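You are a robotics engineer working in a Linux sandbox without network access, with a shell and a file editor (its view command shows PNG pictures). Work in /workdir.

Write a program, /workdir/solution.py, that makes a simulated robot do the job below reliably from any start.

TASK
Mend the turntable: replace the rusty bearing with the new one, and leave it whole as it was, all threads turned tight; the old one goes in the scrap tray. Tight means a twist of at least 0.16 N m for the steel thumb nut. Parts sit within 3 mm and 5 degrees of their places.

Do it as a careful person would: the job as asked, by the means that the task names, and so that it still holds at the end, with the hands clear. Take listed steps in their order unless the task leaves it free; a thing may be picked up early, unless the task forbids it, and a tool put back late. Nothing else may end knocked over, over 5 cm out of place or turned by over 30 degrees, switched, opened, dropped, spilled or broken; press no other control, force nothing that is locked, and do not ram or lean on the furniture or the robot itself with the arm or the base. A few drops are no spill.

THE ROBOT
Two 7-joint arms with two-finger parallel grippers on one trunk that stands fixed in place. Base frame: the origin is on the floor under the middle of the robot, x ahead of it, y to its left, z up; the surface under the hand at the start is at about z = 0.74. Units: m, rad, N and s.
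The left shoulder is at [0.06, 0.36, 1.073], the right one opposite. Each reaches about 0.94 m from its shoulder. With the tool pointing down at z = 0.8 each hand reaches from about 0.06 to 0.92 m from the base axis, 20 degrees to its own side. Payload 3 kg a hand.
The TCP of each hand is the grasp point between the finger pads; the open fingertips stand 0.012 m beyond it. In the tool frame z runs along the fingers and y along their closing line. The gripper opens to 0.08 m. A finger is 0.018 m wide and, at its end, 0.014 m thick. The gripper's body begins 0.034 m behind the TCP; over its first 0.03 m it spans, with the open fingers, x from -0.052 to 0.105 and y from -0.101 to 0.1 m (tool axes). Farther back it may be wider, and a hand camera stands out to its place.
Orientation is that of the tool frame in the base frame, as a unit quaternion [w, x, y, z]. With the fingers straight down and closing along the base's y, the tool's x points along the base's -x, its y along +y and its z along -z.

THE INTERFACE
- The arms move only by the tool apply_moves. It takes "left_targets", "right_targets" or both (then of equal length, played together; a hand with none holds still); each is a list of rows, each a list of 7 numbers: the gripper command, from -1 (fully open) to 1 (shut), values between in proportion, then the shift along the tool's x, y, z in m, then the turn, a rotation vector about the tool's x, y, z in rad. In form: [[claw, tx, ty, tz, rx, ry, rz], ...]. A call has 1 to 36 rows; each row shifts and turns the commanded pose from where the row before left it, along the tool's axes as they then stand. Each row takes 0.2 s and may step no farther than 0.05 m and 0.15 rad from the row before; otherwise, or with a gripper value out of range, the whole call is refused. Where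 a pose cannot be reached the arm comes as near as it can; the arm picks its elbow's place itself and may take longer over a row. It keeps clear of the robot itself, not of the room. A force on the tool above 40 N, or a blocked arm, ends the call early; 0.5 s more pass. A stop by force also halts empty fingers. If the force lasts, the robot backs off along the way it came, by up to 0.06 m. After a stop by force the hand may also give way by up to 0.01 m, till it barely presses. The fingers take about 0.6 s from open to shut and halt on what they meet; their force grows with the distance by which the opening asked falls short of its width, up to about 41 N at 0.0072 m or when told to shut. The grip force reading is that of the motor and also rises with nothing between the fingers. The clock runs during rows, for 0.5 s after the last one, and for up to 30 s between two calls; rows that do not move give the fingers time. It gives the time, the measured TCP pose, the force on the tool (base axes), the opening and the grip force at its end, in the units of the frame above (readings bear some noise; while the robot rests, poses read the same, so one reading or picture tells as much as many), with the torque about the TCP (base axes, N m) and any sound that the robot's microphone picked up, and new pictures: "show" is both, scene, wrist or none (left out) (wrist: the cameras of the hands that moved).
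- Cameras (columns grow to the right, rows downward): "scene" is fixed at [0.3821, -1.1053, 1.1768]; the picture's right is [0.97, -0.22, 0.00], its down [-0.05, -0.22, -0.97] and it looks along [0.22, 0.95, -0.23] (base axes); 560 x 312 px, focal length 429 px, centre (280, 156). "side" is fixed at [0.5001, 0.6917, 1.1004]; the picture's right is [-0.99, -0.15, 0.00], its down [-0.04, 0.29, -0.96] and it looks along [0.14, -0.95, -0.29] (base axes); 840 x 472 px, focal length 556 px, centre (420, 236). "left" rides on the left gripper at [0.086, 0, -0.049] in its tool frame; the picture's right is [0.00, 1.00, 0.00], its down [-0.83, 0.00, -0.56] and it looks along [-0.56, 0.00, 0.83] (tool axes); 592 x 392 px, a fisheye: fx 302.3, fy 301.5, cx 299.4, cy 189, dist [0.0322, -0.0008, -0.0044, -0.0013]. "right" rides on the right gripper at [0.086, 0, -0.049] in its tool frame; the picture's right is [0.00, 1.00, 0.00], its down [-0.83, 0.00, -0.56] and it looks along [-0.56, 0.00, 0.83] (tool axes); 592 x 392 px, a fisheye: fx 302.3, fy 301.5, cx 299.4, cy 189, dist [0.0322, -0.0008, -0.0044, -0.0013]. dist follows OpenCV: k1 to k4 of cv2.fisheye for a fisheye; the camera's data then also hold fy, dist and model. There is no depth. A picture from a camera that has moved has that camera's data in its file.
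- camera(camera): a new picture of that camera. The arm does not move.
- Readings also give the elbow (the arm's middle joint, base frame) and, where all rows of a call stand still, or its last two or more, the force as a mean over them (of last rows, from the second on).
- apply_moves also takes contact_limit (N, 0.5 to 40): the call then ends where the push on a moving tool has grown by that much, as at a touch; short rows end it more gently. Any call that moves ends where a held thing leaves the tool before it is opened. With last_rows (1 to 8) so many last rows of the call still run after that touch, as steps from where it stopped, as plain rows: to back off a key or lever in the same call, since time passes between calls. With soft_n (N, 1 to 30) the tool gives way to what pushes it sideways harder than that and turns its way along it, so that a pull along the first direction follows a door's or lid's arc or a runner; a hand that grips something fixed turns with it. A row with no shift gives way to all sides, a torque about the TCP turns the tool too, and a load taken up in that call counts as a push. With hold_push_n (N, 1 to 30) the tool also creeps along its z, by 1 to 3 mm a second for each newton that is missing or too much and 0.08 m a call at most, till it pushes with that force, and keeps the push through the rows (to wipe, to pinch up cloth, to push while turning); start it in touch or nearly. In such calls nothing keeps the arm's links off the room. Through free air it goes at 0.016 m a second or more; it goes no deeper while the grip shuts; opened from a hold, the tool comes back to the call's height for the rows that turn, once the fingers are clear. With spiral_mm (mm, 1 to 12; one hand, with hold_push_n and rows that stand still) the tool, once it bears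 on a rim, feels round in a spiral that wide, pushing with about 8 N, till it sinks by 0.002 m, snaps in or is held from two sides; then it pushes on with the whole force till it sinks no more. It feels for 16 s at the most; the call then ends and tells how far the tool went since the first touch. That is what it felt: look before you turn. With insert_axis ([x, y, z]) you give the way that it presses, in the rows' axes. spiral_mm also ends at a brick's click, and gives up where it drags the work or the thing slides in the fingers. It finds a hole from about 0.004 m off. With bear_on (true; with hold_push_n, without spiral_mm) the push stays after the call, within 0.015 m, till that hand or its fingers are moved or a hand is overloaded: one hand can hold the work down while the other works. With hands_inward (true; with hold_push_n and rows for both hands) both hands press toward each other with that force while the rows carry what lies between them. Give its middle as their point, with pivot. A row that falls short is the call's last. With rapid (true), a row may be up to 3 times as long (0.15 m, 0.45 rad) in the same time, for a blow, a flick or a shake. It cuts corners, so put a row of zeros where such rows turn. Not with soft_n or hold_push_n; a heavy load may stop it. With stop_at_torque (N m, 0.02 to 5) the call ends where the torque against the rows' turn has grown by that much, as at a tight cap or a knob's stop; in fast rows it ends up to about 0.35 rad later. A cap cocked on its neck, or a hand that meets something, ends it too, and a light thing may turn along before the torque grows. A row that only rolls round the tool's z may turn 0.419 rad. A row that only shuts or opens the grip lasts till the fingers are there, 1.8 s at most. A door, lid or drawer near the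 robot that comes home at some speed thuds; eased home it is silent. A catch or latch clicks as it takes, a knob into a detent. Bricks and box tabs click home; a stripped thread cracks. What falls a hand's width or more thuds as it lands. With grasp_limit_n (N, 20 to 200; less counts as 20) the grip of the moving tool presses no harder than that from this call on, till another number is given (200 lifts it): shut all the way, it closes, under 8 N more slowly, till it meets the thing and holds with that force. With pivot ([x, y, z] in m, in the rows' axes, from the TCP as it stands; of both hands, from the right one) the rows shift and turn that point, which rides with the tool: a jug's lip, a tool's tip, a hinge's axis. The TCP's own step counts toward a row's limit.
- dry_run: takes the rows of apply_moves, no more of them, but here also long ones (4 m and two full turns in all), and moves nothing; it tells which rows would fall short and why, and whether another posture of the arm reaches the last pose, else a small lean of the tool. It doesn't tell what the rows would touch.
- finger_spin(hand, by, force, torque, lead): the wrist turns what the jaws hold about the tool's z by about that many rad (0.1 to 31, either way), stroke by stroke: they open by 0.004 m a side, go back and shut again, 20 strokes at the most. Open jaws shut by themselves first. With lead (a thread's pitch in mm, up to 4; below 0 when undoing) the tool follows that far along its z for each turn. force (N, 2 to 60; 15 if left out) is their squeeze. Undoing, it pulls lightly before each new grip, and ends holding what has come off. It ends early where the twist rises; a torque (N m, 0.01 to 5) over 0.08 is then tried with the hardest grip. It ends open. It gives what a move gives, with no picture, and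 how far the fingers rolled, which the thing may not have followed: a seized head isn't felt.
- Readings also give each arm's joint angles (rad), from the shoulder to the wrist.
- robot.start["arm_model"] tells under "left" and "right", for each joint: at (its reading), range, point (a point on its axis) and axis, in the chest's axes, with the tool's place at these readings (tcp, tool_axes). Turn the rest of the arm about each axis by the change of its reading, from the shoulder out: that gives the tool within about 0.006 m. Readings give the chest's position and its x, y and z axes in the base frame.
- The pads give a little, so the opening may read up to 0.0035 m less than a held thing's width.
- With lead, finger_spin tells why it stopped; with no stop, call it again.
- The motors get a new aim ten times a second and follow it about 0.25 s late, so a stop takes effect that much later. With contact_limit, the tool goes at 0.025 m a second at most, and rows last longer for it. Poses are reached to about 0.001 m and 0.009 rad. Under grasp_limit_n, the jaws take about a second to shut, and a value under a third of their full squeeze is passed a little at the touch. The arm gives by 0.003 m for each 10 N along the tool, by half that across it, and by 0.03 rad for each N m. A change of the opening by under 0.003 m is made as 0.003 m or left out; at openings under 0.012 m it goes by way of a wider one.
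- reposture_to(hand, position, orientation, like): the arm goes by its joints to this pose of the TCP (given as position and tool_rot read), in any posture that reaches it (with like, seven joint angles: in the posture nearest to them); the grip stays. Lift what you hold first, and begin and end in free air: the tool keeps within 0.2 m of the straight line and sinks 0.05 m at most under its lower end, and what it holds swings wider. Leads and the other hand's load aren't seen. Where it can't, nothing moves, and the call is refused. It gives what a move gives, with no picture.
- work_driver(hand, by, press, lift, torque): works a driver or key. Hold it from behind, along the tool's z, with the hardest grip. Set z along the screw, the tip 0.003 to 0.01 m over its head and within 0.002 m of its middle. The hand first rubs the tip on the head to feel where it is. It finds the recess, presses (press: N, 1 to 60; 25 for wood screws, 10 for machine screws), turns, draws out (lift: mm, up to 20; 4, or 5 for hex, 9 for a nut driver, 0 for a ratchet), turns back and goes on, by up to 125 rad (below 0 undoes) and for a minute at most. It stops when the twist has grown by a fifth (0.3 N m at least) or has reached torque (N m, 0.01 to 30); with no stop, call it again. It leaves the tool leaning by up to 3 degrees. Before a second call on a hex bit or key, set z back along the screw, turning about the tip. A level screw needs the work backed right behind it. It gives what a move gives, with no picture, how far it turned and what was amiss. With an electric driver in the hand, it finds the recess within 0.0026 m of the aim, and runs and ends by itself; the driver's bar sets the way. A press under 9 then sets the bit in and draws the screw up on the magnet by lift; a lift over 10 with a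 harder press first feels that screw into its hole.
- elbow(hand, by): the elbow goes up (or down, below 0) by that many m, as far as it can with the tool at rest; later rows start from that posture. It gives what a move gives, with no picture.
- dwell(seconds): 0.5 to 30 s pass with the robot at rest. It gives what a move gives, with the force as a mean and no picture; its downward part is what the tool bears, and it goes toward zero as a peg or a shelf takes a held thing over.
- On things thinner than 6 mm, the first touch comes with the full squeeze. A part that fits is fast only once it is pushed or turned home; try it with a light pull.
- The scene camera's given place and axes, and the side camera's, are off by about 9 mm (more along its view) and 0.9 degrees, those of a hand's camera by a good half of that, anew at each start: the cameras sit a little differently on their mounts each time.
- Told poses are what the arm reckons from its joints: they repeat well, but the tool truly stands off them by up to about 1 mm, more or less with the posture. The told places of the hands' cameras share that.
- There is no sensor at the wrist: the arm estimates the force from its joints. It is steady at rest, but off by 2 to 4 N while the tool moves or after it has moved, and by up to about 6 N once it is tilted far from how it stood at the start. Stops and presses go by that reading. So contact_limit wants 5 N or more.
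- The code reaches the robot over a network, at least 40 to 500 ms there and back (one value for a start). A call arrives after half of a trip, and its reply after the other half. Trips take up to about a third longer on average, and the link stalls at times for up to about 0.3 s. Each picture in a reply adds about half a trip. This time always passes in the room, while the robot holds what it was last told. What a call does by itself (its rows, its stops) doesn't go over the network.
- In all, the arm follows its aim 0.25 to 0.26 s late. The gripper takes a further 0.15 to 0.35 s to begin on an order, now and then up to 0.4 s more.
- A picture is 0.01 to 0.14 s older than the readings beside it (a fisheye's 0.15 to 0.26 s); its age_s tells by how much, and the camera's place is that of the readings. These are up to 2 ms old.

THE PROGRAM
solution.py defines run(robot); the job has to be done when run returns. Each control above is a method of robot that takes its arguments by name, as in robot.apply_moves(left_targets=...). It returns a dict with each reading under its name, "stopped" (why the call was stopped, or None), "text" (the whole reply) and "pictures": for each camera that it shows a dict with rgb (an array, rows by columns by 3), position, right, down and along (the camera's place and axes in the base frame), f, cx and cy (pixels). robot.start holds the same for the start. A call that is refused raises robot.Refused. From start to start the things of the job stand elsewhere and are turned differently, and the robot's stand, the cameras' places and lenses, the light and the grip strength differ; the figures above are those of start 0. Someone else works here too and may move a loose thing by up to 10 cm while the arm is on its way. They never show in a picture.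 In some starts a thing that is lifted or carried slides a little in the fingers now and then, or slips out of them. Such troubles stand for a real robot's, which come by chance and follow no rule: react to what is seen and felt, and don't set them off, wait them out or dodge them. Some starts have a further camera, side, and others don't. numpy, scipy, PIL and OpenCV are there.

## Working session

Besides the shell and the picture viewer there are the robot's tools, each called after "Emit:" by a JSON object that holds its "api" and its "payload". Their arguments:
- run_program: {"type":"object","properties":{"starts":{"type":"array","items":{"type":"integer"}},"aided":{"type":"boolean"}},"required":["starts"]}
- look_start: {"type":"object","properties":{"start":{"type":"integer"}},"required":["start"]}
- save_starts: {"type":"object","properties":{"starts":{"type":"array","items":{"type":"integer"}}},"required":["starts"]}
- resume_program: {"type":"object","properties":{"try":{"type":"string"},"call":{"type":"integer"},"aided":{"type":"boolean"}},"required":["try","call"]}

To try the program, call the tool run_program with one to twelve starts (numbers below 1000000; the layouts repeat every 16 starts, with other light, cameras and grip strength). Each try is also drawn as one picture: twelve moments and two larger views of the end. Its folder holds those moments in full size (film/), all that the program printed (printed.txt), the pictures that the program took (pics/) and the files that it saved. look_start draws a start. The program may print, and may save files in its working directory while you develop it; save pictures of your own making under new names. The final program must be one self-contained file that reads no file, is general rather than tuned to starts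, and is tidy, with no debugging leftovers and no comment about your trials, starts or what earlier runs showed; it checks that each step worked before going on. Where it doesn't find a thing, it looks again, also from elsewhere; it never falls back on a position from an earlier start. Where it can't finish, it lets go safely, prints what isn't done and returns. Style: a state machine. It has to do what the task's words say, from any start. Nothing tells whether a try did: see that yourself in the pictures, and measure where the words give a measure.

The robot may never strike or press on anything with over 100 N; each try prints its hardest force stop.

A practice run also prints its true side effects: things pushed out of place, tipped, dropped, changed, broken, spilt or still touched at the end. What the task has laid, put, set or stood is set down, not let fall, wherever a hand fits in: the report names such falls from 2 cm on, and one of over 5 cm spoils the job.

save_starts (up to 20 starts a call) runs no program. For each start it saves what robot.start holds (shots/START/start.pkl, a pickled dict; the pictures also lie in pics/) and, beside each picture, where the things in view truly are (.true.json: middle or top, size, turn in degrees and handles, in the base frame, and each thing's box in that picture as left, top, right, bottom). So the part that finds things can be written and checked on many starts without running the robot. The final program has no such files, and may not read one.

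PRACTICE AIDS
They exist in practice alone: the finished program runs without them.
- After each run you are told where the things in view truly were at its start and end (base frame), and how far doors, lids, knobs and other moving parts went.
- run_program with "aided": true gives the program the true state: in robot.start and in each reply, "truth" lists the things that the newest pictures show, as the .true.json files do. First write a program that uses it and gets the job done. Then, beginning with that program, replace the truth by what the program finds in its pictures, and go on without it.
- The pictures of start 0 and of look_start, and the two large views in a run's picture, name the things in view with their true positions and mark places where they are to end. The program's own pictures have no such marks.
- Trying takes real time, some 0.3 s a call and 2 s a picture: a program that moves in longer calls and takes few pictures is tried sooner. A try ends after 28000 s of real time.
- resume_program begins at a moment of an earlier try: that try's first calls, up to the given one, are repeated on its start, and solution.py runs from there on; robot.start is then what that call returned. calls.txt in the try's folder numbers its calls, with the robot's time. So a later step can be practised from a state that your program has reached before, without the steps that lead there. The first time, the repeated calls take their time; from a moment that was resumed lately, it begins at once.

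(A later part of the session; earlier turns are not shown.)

View /workdir/v/a.png

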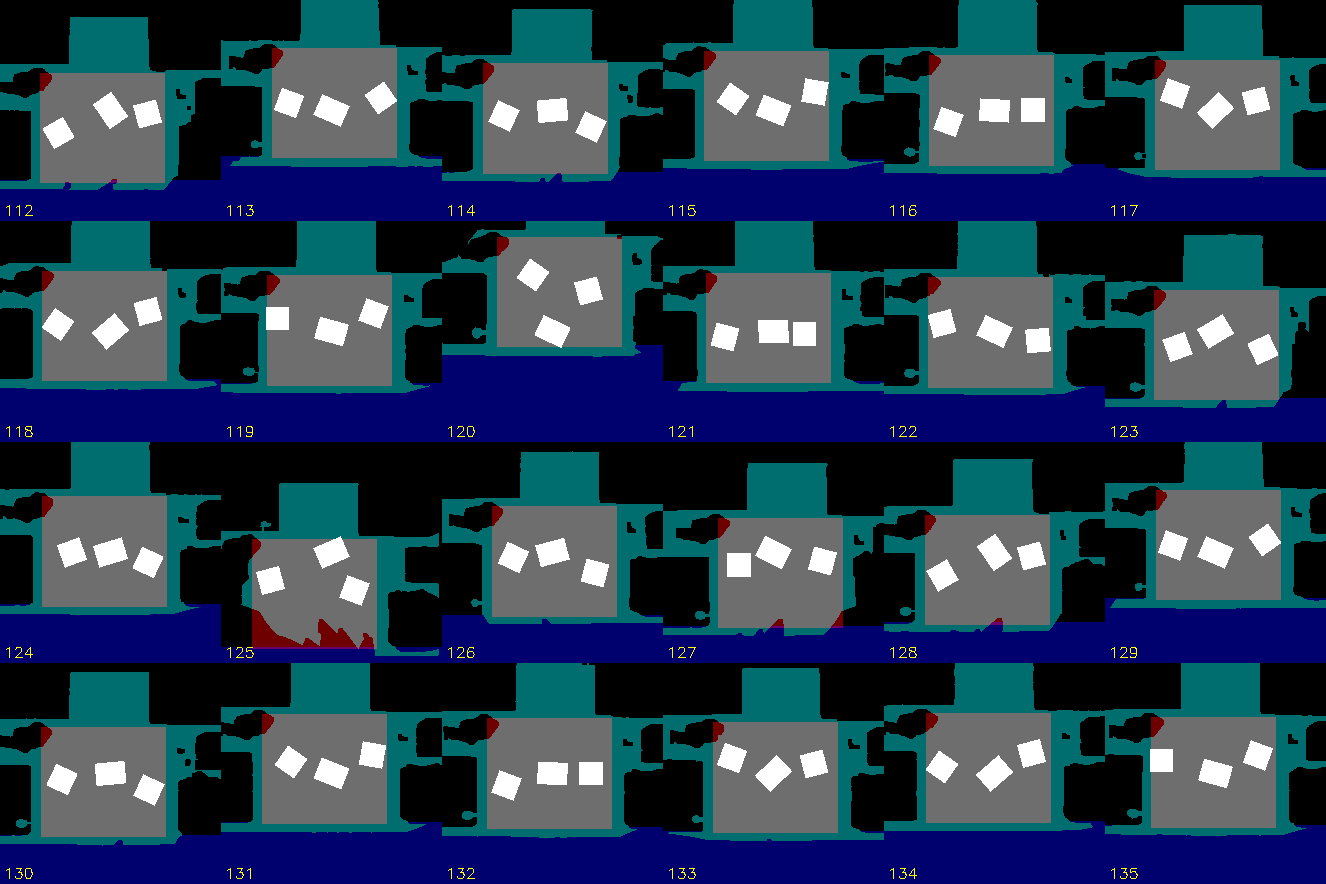

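```bash
cd /workdir && ls && wc -l src/*.py && cat build.sh && cat src/p5_job.py
```

```text
build.sh
dev
pics
runs
shots
solution.py
src
start0
summ.py
v
   65 src/p1_head.py
  238 src/p2_view.py
  218 src/p3_parts.py
  272 src/p4_hand.py
  686 src/p5_job.py
 1479 total
#!/bin/bash
cd /workdir
if [ "$1" = final ]; then cat src/p*.py | grep -v -E "^ *print\(['\"]     " > solution.py
else cat src/p*.py dev/wrap.py "$@" > solution.py; fi
python3 -c "import ast;ast.parse(open('/workdir/solution.py').read())"


# ---------------------------------------------------------------------------------------------- the job

WHOLE = [NEW] + UPPER_PARTS
NUT_FREE_RISE = THREAD_PITCH * THREAD_TURNS
# Strokes that turn the nut: the tool's lean, and its first and last heading. Leaning outward gives reach, but shorter strokes.
STROKES = ((0.0, -0.25, 5.0), (-0.2, 1.9, 4.4), (-0.45, 2.2, 4.1))
NUT_JAWS = NUT.diameter + 0.013
TIGHT = 0.16
SURELY_TIGHT = 1.9 * TIGHT          # a reading that leaves room for the error of the arm's estimate
ROOM = 0.012                        # clearance round the hand that is as good as any more
MOST_LEAN = 0.95                    # beyond this the gripper's body would meet the table
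MOST_VISITS = 12                    # to any state while the stack stays the same
# Postures in which a fallen part can be taken: the tool's lean, and its first and last heading.
RESCUE_POSTURES = ((LEAN, 0.5, 1.85), (LEAN, 4.45, 5.75), (0.0, -0.2, 5.0), (-0.15, -0.2, 5.0), (-0.4, -0.2, 5.0))

# A way to take a fallen part. Set down with the tool at release_lean, it is left tilted by residue.
Grasp = namedtuple("Grasp", "hand point yaw lean width play release_lean grip_height residue")


def jaws_for(part):
    return min(0.08, part.diameter + 0.018)


def rest_height(part):
    """Height of a part's foot when it is merely slid on to the spindle."""
    return part.seat + (NUT_FREE_RISE if part is NUT else 0.0)


def fallen_grasps(hand, part, pose):
    """All ways in which a hand reaches a part, however it lies: across its diameter or, on its side, also by its ends."""
    centre, axis = pose
    along = hand.side * (np.arctan2(axis[1], axis[0]) - hand.yaw_at(centre, 0.0)) % np.pi
    skew = min(0.2 * part.diameter / part.height, 0.45)
    ways = [(angle, part.diameter) for angle in along + np.pi * np.arange(-12, 24) / 12 if np.hypot(*axis[:2]) * abs(np.sin(angle - along)) < skew]
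    ways += [(angle, part.height) for angle in along + np.pi * np.arange(-1.5, 2) if abs(axis[2]) < 0.2]
    for (angle, width), (lean, lowest, highest) in product(ways, RESCUE_POSTURES):
        for yaw in hand.work_yaws(centre, 0.012, [angle] if lowest <= angle <= highest else [], lean):
            tilt = np.arctan2(axis @ heading(yaw), axis[2]) if width == part.diameter else 0.0
            tilt += 2 * np.pi * (tilt < -2.9)
            release_lean = np.clip(lean + tilt * (abs(tilt) > 0.2), 0.0, MOST_LEAN)
            turn = Rotation.from_matrix(tool_axes(yaw, release_lean) @ tool_axes(yaw, lean).T)
            usual = GRIP_HEIGHT - stand(part, axis)
            for back, up, play in product((0.0, 0.005, -0.005), (max(usual, 0.0), max(usual + 0.004 * abs(lean), 0.008)), (0.012, 0.006)):
                offset = UP * up - back * heading(yaw)
                height = max(turn.apply(offset)[2] + stand(part, turn.apply(axis)), GRIP_HEIGHT - 0.003)
                yield Grasp(hand, centre + offset, yaw, lean, width, play, release_lean, height, np.arccos(np.clip(turn.apply(axis)[2], -1, 1)))


class Job:
    """The state machine. Each state is a method that returns the next one."""

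    def __init__(self, robot):
        self.robot = robot
        self.troubles = (Setback, robot.Refused)
        self.hands = [Hand(robot, "left"), Hand(robot, "right")]
        self.hand = self.fitter = self.hands[0]     # the hand at work, and the one that works on the spindle
        self.base = self.floor = None
        self.overviews, self.trays, self.taken_spots = [], {}, []
        self.stack = [RUSTY] + UPPER_PARTS          # what is on the spindle, from the bottom up
        self.loose = {}                             # poses of the parts that lie about
        self.lost = {}                              # last known places of the parts that have to be looked for
        self.awkward = None                         # a loose part that can't be taken in the usual way
        self.held, self.grip_height = None, GRIP_HEIGHT
        self.release_lean = None                    # set where the held part has to be put down and taken anew
        self.nut_engaged, self.nut_tight, self.cap_home = True, False, False

    def run(self):
        state, visits = self.survey, Counter()
        while state:
            step = (state.__name__, self.in_scrap(RUSTY), *self.stack)
            visits[step] += 1
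            try:
                state = state() if visits[step] <= MOST_VISITS else self.give_up
            except self.troubles as trouble:
                print(f"Setback in '{state.__name__}': {trouble}")
                state = self.regroup

    def next_state(self):
        """Choose the next step from what is held, what is on the spindle and what lies about."""
        sound = self.stack == WHOLE[:len(self.stack)] and (self.cap_home or CAP not in self.stack)
        if self.held:
            if self.release_lean is not None:
                return self.park
            if self.held is RUSTY:
                return self.scrap if self.hand.work_yaws(at_height(self.trays["red"], TRAY_FLOOR + GRIP_HEIGHT)) else self.park
            return self.fit if sound and self.held is WHOLE[len(self.stack)] and self.hand is self.fitter else self.park
        if self.awkward:
            return self.rescue
        if self.lost:
            return self.check_stack if gap(next(iter(self.lost.values())), self.base) < 0.05 else self.search
        if not sound:
            return self.unscrew if self.stack[-1] is NUT and self.nut_engaged else self.take_off
        if self.stack and self.stack[-1] is NUT and not self.nut_tight:
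            return self.tighten
        return self.inspect if self.stack == WHOLE and self.in_scrap(RUSTY) else self.fetch

    # ---- what is known of the table

    def nearest(self, point):
        return min(self.hands, key=lambda hand: gap(hand.shoulder, point))

    def taker(self, part):
        """The hand that is to bring a part to its place."""
        return self.nearest(self.trays["red"]) if part is RUSTY else self.fitter

    def lose(self, part, point):
        self.loose.pop(part, None)
        self.lost[part] = point

    def blocks(self, without=None):
        """All known things as obstacles."""
        blocks = [Block(self.base, BASE_SIZE, 0, BASE_TOP + 0.002, False), Block(self.base, np.zeros(2), 0.009, SPINDLE_TOP + 0.008, False)]
        blocks += [Block(self.base, np.zeros(2), part.diameter / 2, part.seat + part.height, False) for part in self.stack]
        blocks += [Block(tray, np.full(2, TRAY_WIDTH), 0, TRAY_RIM, True) for tray in self.trays.values()]
        return blocks + [Block(pose.centre, np.zeros(2), part.diameter / 2, pose.centre[2] + part.height / 2, False)
                         for part, pose in self.loose.items() if part is not without]

    def room_at(self, hand, point, yaw, lean, opening, part):
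        """The clearance round a hand in a pose, from all but this part."""
        return min(ROOM, self.floor.clearance(hand.body(point, tool_axes(yaw, lean), opening), self.blocks(part), point))

    def room_round(self, part, point):
        """The clearance round a point, from all but this part."""
        return self.floor.clearance(point[None], self.blocks(part), point)

    def approach(self, hand, point, opening, part, angles=ALL_ANGLES, lean=LEAN):
        """The heading with which a hand has room at a point, and how much; (None, -1) out of reach."""
        best = (None, -1)
        for yaw in hand.work_yaws(point, 0.015, angles, lean):
            room = self.room_at(hand, point, yaw, lean, opening, part)
            if room == ROOM:
                return yaw, room
            if room > best[1] + 0.0015:
                best = (yaw, room)
        return best

    def best_grasp(self, part, pose):
        """The way to take a fallen part that has room first of all, then rights it best and grips it nearest to its middle."""
        rated = []
        for grasp in (grasp for hand in self.hands for grasp in fallen_grasps(hand, part, pose)):
            room = self.room_at(grasp.hand, grasp.point, grasp.yaw, grasp.lean, grasp.width + grasp.play, part)
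            cost = 0.003 * max(grasp.residue, 0.4) + 0.05 * (gap(grasp.point, pose.centre) + grasp.point[2])
            cost += 0.0005 * (grasp.hand is not self.hand) - 0.2 * grasp.play
            if room > -0.004:
                rated.append((min(room, 0.002) + 0.1 * room - cost, grasp))
        if not rated:
            raise Setback(f"no hand can get at the {part.name}")
        grasp = max(rated, key=lambda pair: pair[0])[1]
        print("     grasp", grasp.hand.name, ((grasp.point - pose.centre) * 1e3).round(), np.round([grasp.hand.side * (grasp.yaw - grasp.hand.yaw_at(grasp.point, 0)), *grasp[3:]], 3), round(1e3 * self.room_at(grasp.hand, grasp.point, grasp.yaw, grasp.lean, grasp.width + grasp.play, part), 1))
        return grasp

    def free_spot(self, part, lean):
        """The bare place on the mat, near the turntable, where this hand and the next have room for a part: ample room, if it can be had."""
        grid = level_grid(self.base, 0.36, 0.01, TABLE + GRIP_HEIGHT).reshape(-1, 3)
        free = np.min([block_distance(block, grid) for block in self.blocks()] + [np.linalg.norm(grid - spot, axis=1) - 0.03 for spot in self.taken_spots]
                      + [-block_distance(self.floor.mat, grid), self.floor.at(self.floor.on_table, grid)], axis=0) - part.diameter / 2
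        for margin, room, spare in ((0.028, ROOM, 0.03), (0.018, 0.006, 0.02), (0.010, 0.002, 0.015)):
            for place in sorted(grid[free > margin], key=lambda place: gap(place, self.base) + 0.5 * abs(gap(place, self.hand.shoulder) - EASY_REACH)):
                if all(hand.work_yaws(place, spare) and self.approach(hand, place, jaws_for(part), part, WORK_ANGLES, each)[1] >= room
                       for hand, each in ((self.hand, lean), (self.taker(part), LEAN))):
                    return place
        raise Setback(f"there is no room for the {part.name}")

    def within_tray(self, colour, point):
        """How far within a tray's rim a point lies."""
        return -block_distance(Block(self.trays[colour], np.full(2, TRAY_WIDTH), 0, TRAY_RIM, True), point)

    def in_scrap(self, part):
        return part in self.loose and self.within_tray("red", self.loose[part].centre) > part.diameter / 2 - 0.002

    def ground_at(self, point):
        return TRAY_FLOOR if any(self.within_tray(colour, point) > 0.005 for colour in self.trays) else TABLE

    # ---- looking

    def use(self, hand):
        """Put this hand to work, with the other one out of its way and its camera calibrated."""
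        for other in self.hands:
            if other is not hand:
                other.withdraw()
        self.hand = hand
        if self.base is not None and not hand.calibrated:
            self.calibrate()

    def sight_base(self, view, centre, half, least_support):
        """The base's pose in a view that shows it whole, or None."""
        pose, score = spot_base(view, centre, half)
        pose, support = fit_base(view, pose)
        if score < 0.9 or support < least_support:
            return None
        if self.base is not None:
            pose[2] = self.base[2] + (pose[2] - self.base[2] + np.pi / 2) % np.pi - np.pi / 2
        return pose

    def find_base(self):
        """Look for the turntable from high up, from one place after another; returns the view that shows it."""
        for place in ([] if self.base is None else [self.base]) + LOOKOUT_PLACES:
            view = self.hand.look_down_on(place, LOOKOUT, 0.2 if self.held else 0.035)
            pose = self.sight_base(view, place, 0.26, 2.5)
            if pose is not None:
                self.base = pose
                return view
        raise Setback("the turntable is not to be seen")

    def calibrate(self):
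        """Find how the camera truly sits on the hand, from views of the base in several postures."""
        hand = self.hand
        hand.set_opening(0.08)
        views = [self.find_base(), hand.look_down_on(self.base, HOVER + 0.04)]
        for angle, z in ((1.0, 0.06), (2.7, 0.10), (4.4, 0.06)):
            hand.travel(at_height(self.base, HOVER + z), hand.yaw_at(self.base, angle), 0.0, rest=2)
            views.append(hand.look())
        found = [(view, self.sight_base(view, self.base, 0.03, 0)) for view in views]
        found = [(view, pose) for view, pose in found if pose is not None]
        if len(found) < 4:
            raise Setback("the base is not clear in enough views")
        mount, base, support = fit_mount(*zip(*found))
        if support < 2.5:
            raise Setback("the views of the base disagree")
        hand.mount, hand.calibrated, self.base = mount, True, base
        self.overviews += [view for view, _ in found]
        hand.move(hand.point, hand.yaw_at(self.base, 1.05))

    def track_base(self, view, hiding=()):
        """Update the base's pose from a close view; returns whether it is still about where it was."""
        pose, support = fit_base(view, self.base, hiding)
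        if support >= 2:
            self.base = pose
        return support >= 2

    def hover(self, z=HOVER):
        """Bring the leaning tool over the spindle, wherever that now is; returns the view from there."""
        hand = self.hand
        for _ in range(4):
            aim = at_height(self.base, z)
            yaws = hand.work_yaws(at_height(self.base, RUSTY.seat + GRIP_HEIGHT))
            if not yaws:
                raise Setback("the turntable is out of reach")
            hand.travel(aim - heading(yaws[0]) * (0.06 if self.held in (DISC, PLATTER) else 0.0), yaws[0], rest=2)
            view = hand.look()
            hiding = [cylinder(hand.point - UP * 0.01, self.held.diameter + 0.004, 0.02)] if self.held else []
            if not self.track_base(view, hiding):
                self.find_base()
            elif gap(self.base, aim) < 0.003:
                return view
        raise Setback("the turntable does not stay in view")

    def tops_stack(self, part):
        """Look from above whether a part's face shows all round the spindle."""
        view, top = self.hover(HOVER + 0.004), rest_height(part) + part.height
        visible = view.visible.copy()
        if top < SPINDLE_TOP:
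            view.cover(visible, cylinder(at_height(self.base, (top + SPINDLE_TOP) / 2), 0.008, SPINDLE_TOP - top))
        share = face_colours(view, part, at_height(self.base, top), visible)
        print("     sits", part.name, round(share, 2)) if share < 0.95 else 0
        return share > 0.6
< truncated lines 281-403 >
...n, *yaws
        raise Setback("the nut is out of reach")

    def come_round_nut(self, z):
        """Bring the fingers round the nut from above; two opposite views give the axis free of the camera's errors."""
        self.use(self.fitter)
        hand = self.hand
        self.hover(HOVER + 0.004)
        lean, low, high = self.stroke()
        hand.set_opening(NUT_JAWS)
        over = hand.drawn_in(at_height(self.base, hand.point[2]), tool_axes(0.0, 0.0), 0.008)
        seen = []
        for angle in (1.05, 1.05 + np.pi):
            hand.move(over, hand.yaw_at(self.base, angle), 0.0, rest=2)
            if not self.track_base(hand.look()):
                raise Setback("the base is not where it was")
            seen.append(self.base)
        hand.move(over, hand.yaw_at(self.base, np.pi), lean)
        hand.move(at_height(np.mean(seen, axis=0), over[2]))
        if not hand.ease_to(z):
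            raise Setback("the fingers met something on the way down to the nut")
        return low, high

    def grip_nut(self, yaw, force):
        """Turn the open fingers back to a yaw and take the nut anew."""
        self.hand.move(self.hand.point, yaw)
        if not self.hand.shut_on(NUT.diameter, force):
            raise Setback("the fingers did not close on the nut")

    def turn_nut(self, turns, z, start, end):
        """Turn the nut anticlockwise (clockwise below 0) in strokes between two yaws, following its thread from the height z."""
        hand = self.hand
        count = int(np.ceil(turns * 2 * np.pi / (end - start)))
        for stroke in range(count):
            self.grip_nut(start, FULL_GRIP if stroke == 0 and turns > 0 else 25)
            rise = min(THREAD_PITCH * turns * (stroke + 1) / count, NUT_FREE_RISE)
            hand.move(at_height(hand.point, z + rise), start + 2 * np.pi * turns / count)
            hand.grip(NUT_JAWS)

    def twist_nut(self, start):
        """One slow clockwise stroke with the hardest grip; returns the twist that the nut has taken in at least two readings."""
        hand = self.hand
        self.grip_nut(start, FULL_GRIP)
        zero, twists = max(hand.reading("ft_torque")[2], 0.0), [0.0, 0.0]
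        if hand.turn_to_stop(-1.1, 1.5 * TIGHT):
            while len(twists) < 14 and sum(twist > SURELY_TIGHT for twist in twists[:-2]) < 2:
                hand.move(hand.point, hand.yaw - 0.06, rest=1)
                twists.append(hand.reading("ft_torque")[2] - zero)
        print("     twist", zero, np.round(twists, 2))
        hand.grip(NUT_JAWS)
        return sorted(twists)[-2]

    def nut_is_down(self):
        """Whether the nearly shut fingers pass down along the spindle to just over where the nut's face should be."""
        hand = self.hand
        z = NUT.seat + NUT.height + 0.013 + 0.006 * abs(hand.lean)
        hand.lift_to(z + 0.01)
        hand.grip(0.018)
        return hand.ease_to(z)

    def leave_nut(self):
        hand = self.hand
        hand.move(hand.point, hand.yaw_at(self.base, np.pi))
        hand.lift_to(HOVER + 0.004)
        hand.move(hand.drawn_in(hand.point, tool_axes(0.0, 0.0), 0.008), lean=0.0)
        hand.move(hand.point, hand.yaw_at(self.base, 1.05))

    def lower_to_seat(self):
        """Slide the held part down the spindle, feeling round for the bore where it stops short."""
        hand, part = self.hand, self.held
        home, wiggles = rest_height(part) + self.grip_height, 0
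        while wiggles < 3:
            before = hand.reading("position")[2]
            hand.feel_to(home - 0.004, 7)
            print("     on", round((hand.reading("position")[2] - home) * 1e3, 1)) if hand.reading("position")[2] > home + 0.002 else 0
            if hand.reading("position")[2] > home + 0.002 and (part is CAP or hand.reading("position")[2] > before - 0.001):
                hand.push_down(15 if part is CAP else 8, spiral_mm=4)
                wiggles += 1
                print("     wiggled", round((hand.point[2] - home) * 1e3, 1))
            if part is NUT and hand.reading("position")[2] < home - 0.0025:
                raise Setback("the nut does not come to rest on its thread")
            if hand.reading("position")[2] < home + 0.002 or "snap" in hand.heard:
                return
        raise Setback(f"the {part.name} does not go down to its seat")

    # ---- states

    def survey(self):
        """Find the turntable, the trays and the bare parts of the table."""
        self.use(self.hand)
        self.find_base()
        self.fitter = self.nearest(self.base)
        self.use(self.fitter)
        x, y = self.base[:2]
        for looked, place in enumerate(((x, y + 0.13), (NEAR, y + 0.13), (NEAR, y - 0.13), (x, y - 0.13), (x + 0.1, y - 0.2), (x + 0.1, y + 0.2))):
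            if looked < 4 or len(self.trays) < 2:
                self.overviews.append(self.hand.look_down_on(place, LOOKOUT))
                self.sight_trays(self.overviews[-1])
        if len(self.trays) < 2:
            raise Setback("a tray is not to be seen")
        self.floor = Floor(self.overviews, self.base, self.blocks())
        self.loose[NEW] = Pose(at_height(self.trays["green"], TRAY_FLOOR + NEW.height / 2), UP)
        return self.next_state()

    def unscrew(self):
        """Run the nut up to the end of its thread, where it rests loose."""
        z = NUT.seat + NUT.height
        self.turn_nut(THREAD_TURNS + 0.7, z, *self.come_round_nut(z))
        self.nut_engaged = False
        self.leave_nut()
        return self.next_state()

    def take_off(self):
        """Lift the top part off the spindle."""
        self.use(self.fitter)
        hand, part = self.hand, self.stack[-1]
        hand.set_opening(jaws_for(part))
        if not self.tops_stack(part):
            self.lose(self.stack.pop(), self.base)
            raise Setback(f"the {part.name} is not on top of the stack")
        hand.move(at_height(self.base, HOVER))
        self.close_on(part, rest_height(part) + GRIP_HEIGHT, part.diameter)
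        self.stack.pop()
        self.cap_home = False
        if not hand.ease_to(HOVER, 15):
            self.let_go(jaws_for(part))
            self.nut_engaged |= part is NUT
            raise Setback(f"the {part.name} does not come off")
        self.check_hold()
        return self.next_state()

    def park(self):
        """Set the held part down on a bare place of the mat, within reach of the hand that takes it next."""
        part, lean = self.held, LEAN if self.release_lean is None else self.release_lean
        spot = self.free_spot(part, lean)
        self.set_down(spot, self.approach(self.hand, spot, jaws_for(part), part, WORK_ANGLES, lean)[0], lean, jaws_for(part))
        return self.next_state()

    def scrap(self):
        """Set the rusty bearing down in the middle of the scrap tray."""
        hand, opening = self.hand, RUSTY.diameter + 0.008
        aim = at_height(self.trays["red"], TRAY_FLOOR + GRIP_HEIGHT)
        yaw, _ = self.approach(hand, aim, opening, RUSTY)
        hand.travel(at_height(aim, HOVER) - 0.05 * heading(yaw), yaw, rest=2)
        if "red" not in self.sight_trays(hand.look()) and "red" not in self.sight_trays(hand.look_down_on(aim, LOOKOUT, 0.1)):
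            raise Setback("the scrap tray is not to be seen")
        if gap(self.trays["red"], aim) < 0.008:
            self.set_down(self.trays["red"], yaw, LEAN, opening)
        return self.next_state()

    def fetch(self):
        """Pick up the loose part that is due next, looking at it from high and from low on the way."""
        part = WHOLE[len(self.stack)] if self.in_scrap(RUSTY) else RUSTY
        point = self.loose[part].centre + UP * (GRIP_HEIGHT - part.height / 2)
        opening = jaws_for(part) if self.ground_at(point) == TABLE else part.diameter + 0.012
        ways = [(hand, *self.approach(hand, point, opening, part)) for hand in [self.taker(part)] + self.hands]
        hand, yaw, room = max(ways, key=lambda way: min(way[2], 0.002))
        print("     room", part.name, hand.name, round(room * 1e3, 1)) if room < ROOM or hand is not self.taker(part) else 0
        if yaw is None:
            self.awkward = part
            return self.rescue
        self.use(hand)
        hand.set_opening(opening)
        hand.travel(at_height(point, HOVER), yaw, rest=2)
        view = hand.look()
        if part is NEW:
            self.sight_trays(view)
        if not self.sight_part(view, part, point, 0.015) and not self.sight_part(view, part, point, 0.13):
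            self.lose(part, point)
        elif gap(self.loose[part].centre, point) < 0.005:
            if room < -0.002:
                self.awkward = part
                return self.rescue
            hand.move(at_height(self.loose[part].centre, point[2] + 0.035), rest=2)
            if self.sight_part(hand.look(), part, point, 0.008):
                hand.move(at_height(self.loose[part].centre, point[2] + 0.02))
                self.close_on(part, point[2], part.diameter)
                hand.lift_to(HOVER)
                self.check_hold()
        return self.next_state()

    def fit(self):
        """Thread the held part on to the spindle, down to its seat; press the cap on till it snaps."""
        hand, part = self.hand, self.held
        view = self.hover()
        self.check_hold()
        hand.move(hand.point + at_height(self.base, 0) - at_height(self.sight_held(view), 0) - UP * 0.003)
        hand.heard = ""
        self.lower_to_seat()
        for force in (14, 20, 26):
            if part is CAP and "snap" not in hand.heard:
                hand.push_down(force)
        print("     cap", hand.heard) if part is CAP else 0
        self.cap_home = part is CAP
        self.let_go(jaws_for(part))
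        return self.next_state()

    def tighten(self):
        """Run the nut down and tighten it; back it off again unless it ends both tight and down."""
        z = NUT.seat + NUT.height + (0.0 if self.nut_engaged else NUT_FREE_RISE)
        low, high = self.come_round_nut(z)
        if not self.nut_engaged:
            self.nut_engaged = True
            self.turn_nut(0.25 - THREAD_TURNS, z, high, low)
        for _ in range(14):
            twist = self.twist_nut(high)
            if twist > SURELY_TIGHT:
                break
        self.nut_tight = twist > SURELY_TIGHT and self.nut_is_down()
        print(f"The nut has taken {twist:.2f} N m and is {'' if self.nut_tight else 'not '}down tight.")
        self.leave_nut()
        return self.next_state() if self.nut_tight else self.unscrew

    def check_stack(self):
        """See whether the part that left the fingers over the turntable is on the spindle."""
        part = next(iter(self.lost))
        self.use(self.fitter)
        if not self.tops_stack(part):
            return self.search
        self.stack.append(part)
        del self.lost[part]
        return self.next_state()

    def search(self):
        """Find a part that has fallen or been moved: look from high up, then closely wherever a trace of it shows."""
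        part, near = next(iter(self.lost.items()))
        print(f"Looking for the {part.name}.")
        self.hand.set_opening(0.08)
        checked = []
        lookouts = [(near, HOVER + 0.08, 0.2)] + [(self.base[:2] + 0.15 * heading(angle)[:2], LOOKOUT, 0.25) for angle in (2.4, 3.9, 5.5, 0.8)]
        for centre, z, half in lookouts + [(near, LOOKOUT, 0.3)]:
            view = self.hand.look_down_on(centre, z, 0.08)
            flat = [pose.centre for pose, score in find_part(view, part, centre, half, TABLE) if score > 0.4 and self.may_lie_at(part, pose.centre)]
            for place in (flat + self.leads(view, part, centre, half))[:4]:
                able = [hand for hand in [self.hand] + self.hands if hand.work_yaws(place)]
                if able and all(gap(place, old) > 0.02 for old in checked):
                    checked.append(place)
                    self.use(able[0])
                    if self.sight_fallen(part, place):
                        del self.lost[part]
                        centre, axis = self.loose[part]
                        if axis[2] < 0.97 or centre[2] > TRAY_FLOOR + part.height / 2 + 0.004:
                            self.awkward = part
                        return self.next_state()
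        print(f"The {part.name} is nowhere to be seen.")
        return self.give_up

    def rescue(self):
        """Pick up a part that lies tilted, on top of something or hemmed in, so that it can be set down flat."""
        part, self.awkward = self.awkward, None
        pose = self.loose[part]
        self.lose(part, pose.centre)
        grasp = self.best_grasp(part, pose)
        self.use(grasp.hand)
        self.hand.set_opening(grasp.width + grasp.play)
        self.hand.travel(at_height(grasp.point, HOVER + 0.02), grasp.yaw, grasp.lean)
        self.hand.move(at_height(grasp.point, HOVER))
        self.close_on(part, grasp.point[2], grasp.width)
        del self.lost[part]
        self.release_lean, self.grip_height = grasp.release_lean, grasp.grip_height
        self.hand.lift_to(HOVER + 0.02, step=0.015)
        self.check_hold()
        return self.next_state()

    def inspect(self):
        """See that the rusty bearing lies in the scrap tray, and take the hands away."""
        view = self.hand.look_down_on(self.trays["red"], HOVER + 0.05)
        self.sight_trays(view)
        if not self.sight_part(view, RUSTY, self.trays["red"], 0.04) or not self.in_scrap(RUSTY):
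            self.lose(RUSTY, self.trays["red"])
            raise Setback("the rusty bearing is not in the scrap tray")
        self.hand.withdraw()
        print("The turntable is mended.")

    def regroup(self):
        """After a setback: back off and take a fresh look."""
        self.back_off()
        if self.hand.strained:
            self.hand.untangle()
        if self.floor is None:
            return self.survey
        if not self.held and not self.lost:
            self.sight_trays(self.find_base())
            if not self.fitter.work_yaws(at_height(self.base, RUSTY.seat + GRIP_HEIGHT)):
                self.fitter = self.nearest(self.base)
        return self.next_state()

    def give_up(self):
        """Set down what is held, take the hand away and tell what is left to do."""
        with suppress(*self.troubles):
            self.back_off()
            if self.held:
                self.park()
        with suppress(*self.troubles):
            if self.held:
                self.hand.ease_to(TABLE + self.grip_height)
                self.let_go(jaws_for(self.held))
            self.hand.withdraw()
        left = [f"fit the {part.name}" for part in WHOLE if part not in self.stack or RUSTY in self.stack]
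        left += ["tighten the nut"] * (not self.nut_tight) + ["press the cap on"] * (not self.cap_home)
        left += ["put the rusty bearing in the scrap tray"] * (not self.in_scrap(RUSTY))
        print("Not done: " + (", ".join(left) or "the last check") + ".")


def run(robot):
    Job(robot).run()
```

```bash
cd /workdir && sed -n 250,385p src/p5_job.py
```

```text
    def tops_stack(self, part):
        """Look from above whether a part's face shows all round the spindle."""
        view, top = self.hover(HOVER + 0.004), rest_height(part) + part.height
        visible = view.visible.copy()
        if top < SPINDLE_TOP:
            view.cover(visible, cylinder(at_height(self.base, (top + SPINDLE_TOP) / 2), 0.008, SPINDLE_TOP - top))
        share = face_colours(view, part, at_height(self.base, top), visible)
        print("     sits", part.name, round(share, 2)) if share < 0.95 else 0
        return share > 0.6

    def is_other(self, part, point):
        """Whether something else is known to be at a place."""
        return any(gap(point, place) < 0.012 for place in [self.base] + [pose.centre for other, pose in self.loose.items() if other is not part])

    def may_lie_at(self, part, point):
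        return self.floor.at(self.floor.on_table, point) > 0.003 and not self.is_other(part, point)

    def sight_part(self, view, part, near, half):
        """Note where a part lies flat in a view; returns whether it is there."""
        for pose, score in find_part(view, part, near, half, self.ground_at(near)):
            print('     seen', part.name, round(score, 2)) if score < 0.7 and half < 0.02 else 0
            if score > 0.5 and not self.is_other(part, pose.centre):
                self.loose[part] = Pose(at_height(pose.centre, self.ground_at(pose.centre) + part.height / 2), UP)
                return True
        return False

    def leads(self, view, part, centre, half):
        """Places where a view shows a trace of a part, the best first; those in line with a screw or the spindle come last."""
        marks = view.project(np.vstack([placed(SCREWS, self.base), at_height(self.base, SPINDLE_TOP)]))
        places = [place for place in traces(view, part, centre, half) if self.may_lie_at(part, place)]
        return sorted(places, key=lambda place: np.linalg.norm(marks - view.project(place), axis=1).min() < 15)

    def sight_fallen(self, part, point):
        """Look at a place from three sides, and note how the part lies there; returns whether it does."""
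        views = [self.hand.look_down_on(point, HOVER, back, aside) for back, aside in ((0.11, 0.09), (0.11, -0.09), (0.0, 0.0))][::-1]
        by_spindle = self.stack and gap(point, self.base) < 0.06
        highest = self.stack[-1].seat + self.stack[-1].height if by_spindle else BASE_TOP
        fits = [find_fallen(views, part, place, highest) for place in self.leads(views[0], part, point, 0.05)[:3] or [point]]
        pose, score = max(fits, key=lambda fit: fit[1])
        room = self.room_round(part, pose.centre)
        print("     fallen", part.name, pose.centre.round(3), round(np.degrees(np.arccos(pose.axis[2]))), round(score, 2))
        if score < (0.36 if room > 0.03 else 0.43) or room < 0.001 or not self.may_lie_at(part, pose.centre):
            return False
        foot = pose.centre[2] - stand(part, pose.axis)
        ground = min((self.ground_at(pose.centre), BASE_TOP + 0.001), key=lambda z: abs(z - foot))
        self.loose[part] = Pose(pose.centre + UP * (ground - foot if foot < ground + 0.005 and foot > ground - 0.005 else 0.0), pose.axis)
        return True

    def sight_trays(self, view):
        """Note the trays that a view shows; returns their colours."""
        seen = {colour: find_tray(view, colour, self.trays.get(colour, self.base), 0.12 if colour in self.trays else 0.34) for colour in ("red", "green")}
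        self.trays.update({colour: pose for colour, pose in seen.items() if pose is not None})
        return [colour for colour, pose in seen.items() if pose is not None]

    def sight_held(self, view):
        """Where the middle of the held part is."""
        part = self.held
        expected = self.hand.reading("position") + UP * (part.height / 2 - self.grip_height)
        places = [expected, *spot_part(view, part, expected, 0.008, expected[2] - part.height / 2)]
        fits = [fit_part([view], part, Pose(place, UP), 0.001) for place in places]
        pose, share = max(fits, key=lambda fit: fit[1] - 30 * abs(fit[0].centre[2] - expected[2]))
        print("     held", part.name, ((pose.centre - expected) @ tool_axes(self.hand.yaw, 0) * 1e3).round(1), round(share, 2))
        if share < 0.3:
            raise Setback(f"the {part.name} is not clear in the fingers")
        return pose.centre

    # ---- handling

    def close_on(self, part, z, width):
        """Come down round a part and grip it; a little higher, where the fingers catch what it lies on."""
        hand = self.hand
        if not hand.ease_to(z) and hand.point[2] > z + 0.003:
            self.awkward = part if part in self.loose else None
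            raise Setback(f"the fingers met something on the way down to the {part.name}")
        for _ in range(2):
            if hand.shut_on(width):
                self.held, self.release_lean = part, None
                self.grip_height = GRIP_HEIGHT + hand.reading("position")[2] - z
                self.loose.pop(part, None)
                return
            print("     missed", part.name, hand.reading("opening"))
            hand.grip(hand.open_width)
            hand.lift_to(hand.point[2] + 0.0015)
        raise Setback(f"the fingers did not close on the {part.name}")

    def check_hold(self):
        if not self.hand.holds():
            raise Setback(f"the {self.held.name} is no longer in the fingers")

    def let_go(self, opening):
        """Open the fingers; until the part has been seen again it counts as lost."""
        self.lose(self.held, self.hand.point)
        self.held = None
        self.hand.grip(opening)

    def set_down(self, spot, yaw, lean, opening):
        """Carry the held part to a spot, lower it till it touches, let go, and see that it lies there."""
        hand, part = self.hand, self.held
        z = self.ground_at(spot) + self.grip_height
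        hand.travel(at_height(spot, max(hand.point[2], HOVER)), yaw, lean, rest=0)
        hand.move(at_height(spot, z + 0.02))
        for _ in range(3):
            if hand.point[2] > z + 0.002:
                hand.lift_to(z - 0.004, step=0.003, contact_limit=6)
        print("     down", part.name, round((hand.point[2] - z) * 1e3, 1)) if abs(hand.point[2] - z) > 0.002 else 0
        if hand.point[2] > z + 0.015:
            self.taken_spots.append(at_height(spot, TABLE + GRIP_HEIGHT))
            raise Setback(f"something lies where the {part.name} is to go")
        self.let_go(opening)
        hand.lift_to(z + 0.05, rest=2)
        if self.release_lean is None and self.sight_part(hand.look(), part, spot, 0.015):
            del self.lost[part]

    def back_off(self):
        """Open fingers that no longer hold their part, and rise gently."""
        hand = self.hand
        if self.held and not hand.holds():
            self.let_go(hand.open_width)
        elif not self.held:
            hand.grip(hand.open_width)
        elif self.release_lean is None:
            self.release_lean = LEAN
        if hand.point[2] < HOVER - 0.001 and not hand.ease_to(HOVER, 15):
            raise Setback(f"the {hand.name} hand is caught on something")

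    def stroke(self):
        """The lean, and the lowest and highest yaw, of the longest stroke that the arm can make round the spindle."""
        hand = self.hand
        for lean, *angles in STROKES:
            yaws = sorted(hand.yaw_at(self.base, angle) for angle in angles)
            if min(hand.slack(at_height(self.base, z), tool_axes(yaw, lean)) for yaw in yaws for z in (NUT.seat, HOVER)) > 0.006:
                return lean, *yaws
        raise Setback("the nut is out of reach")

    def come_round_nut(self, z):
        """Bring the fingers round the nut from above; two opposite views give the axis free of the camera's errors."""
```

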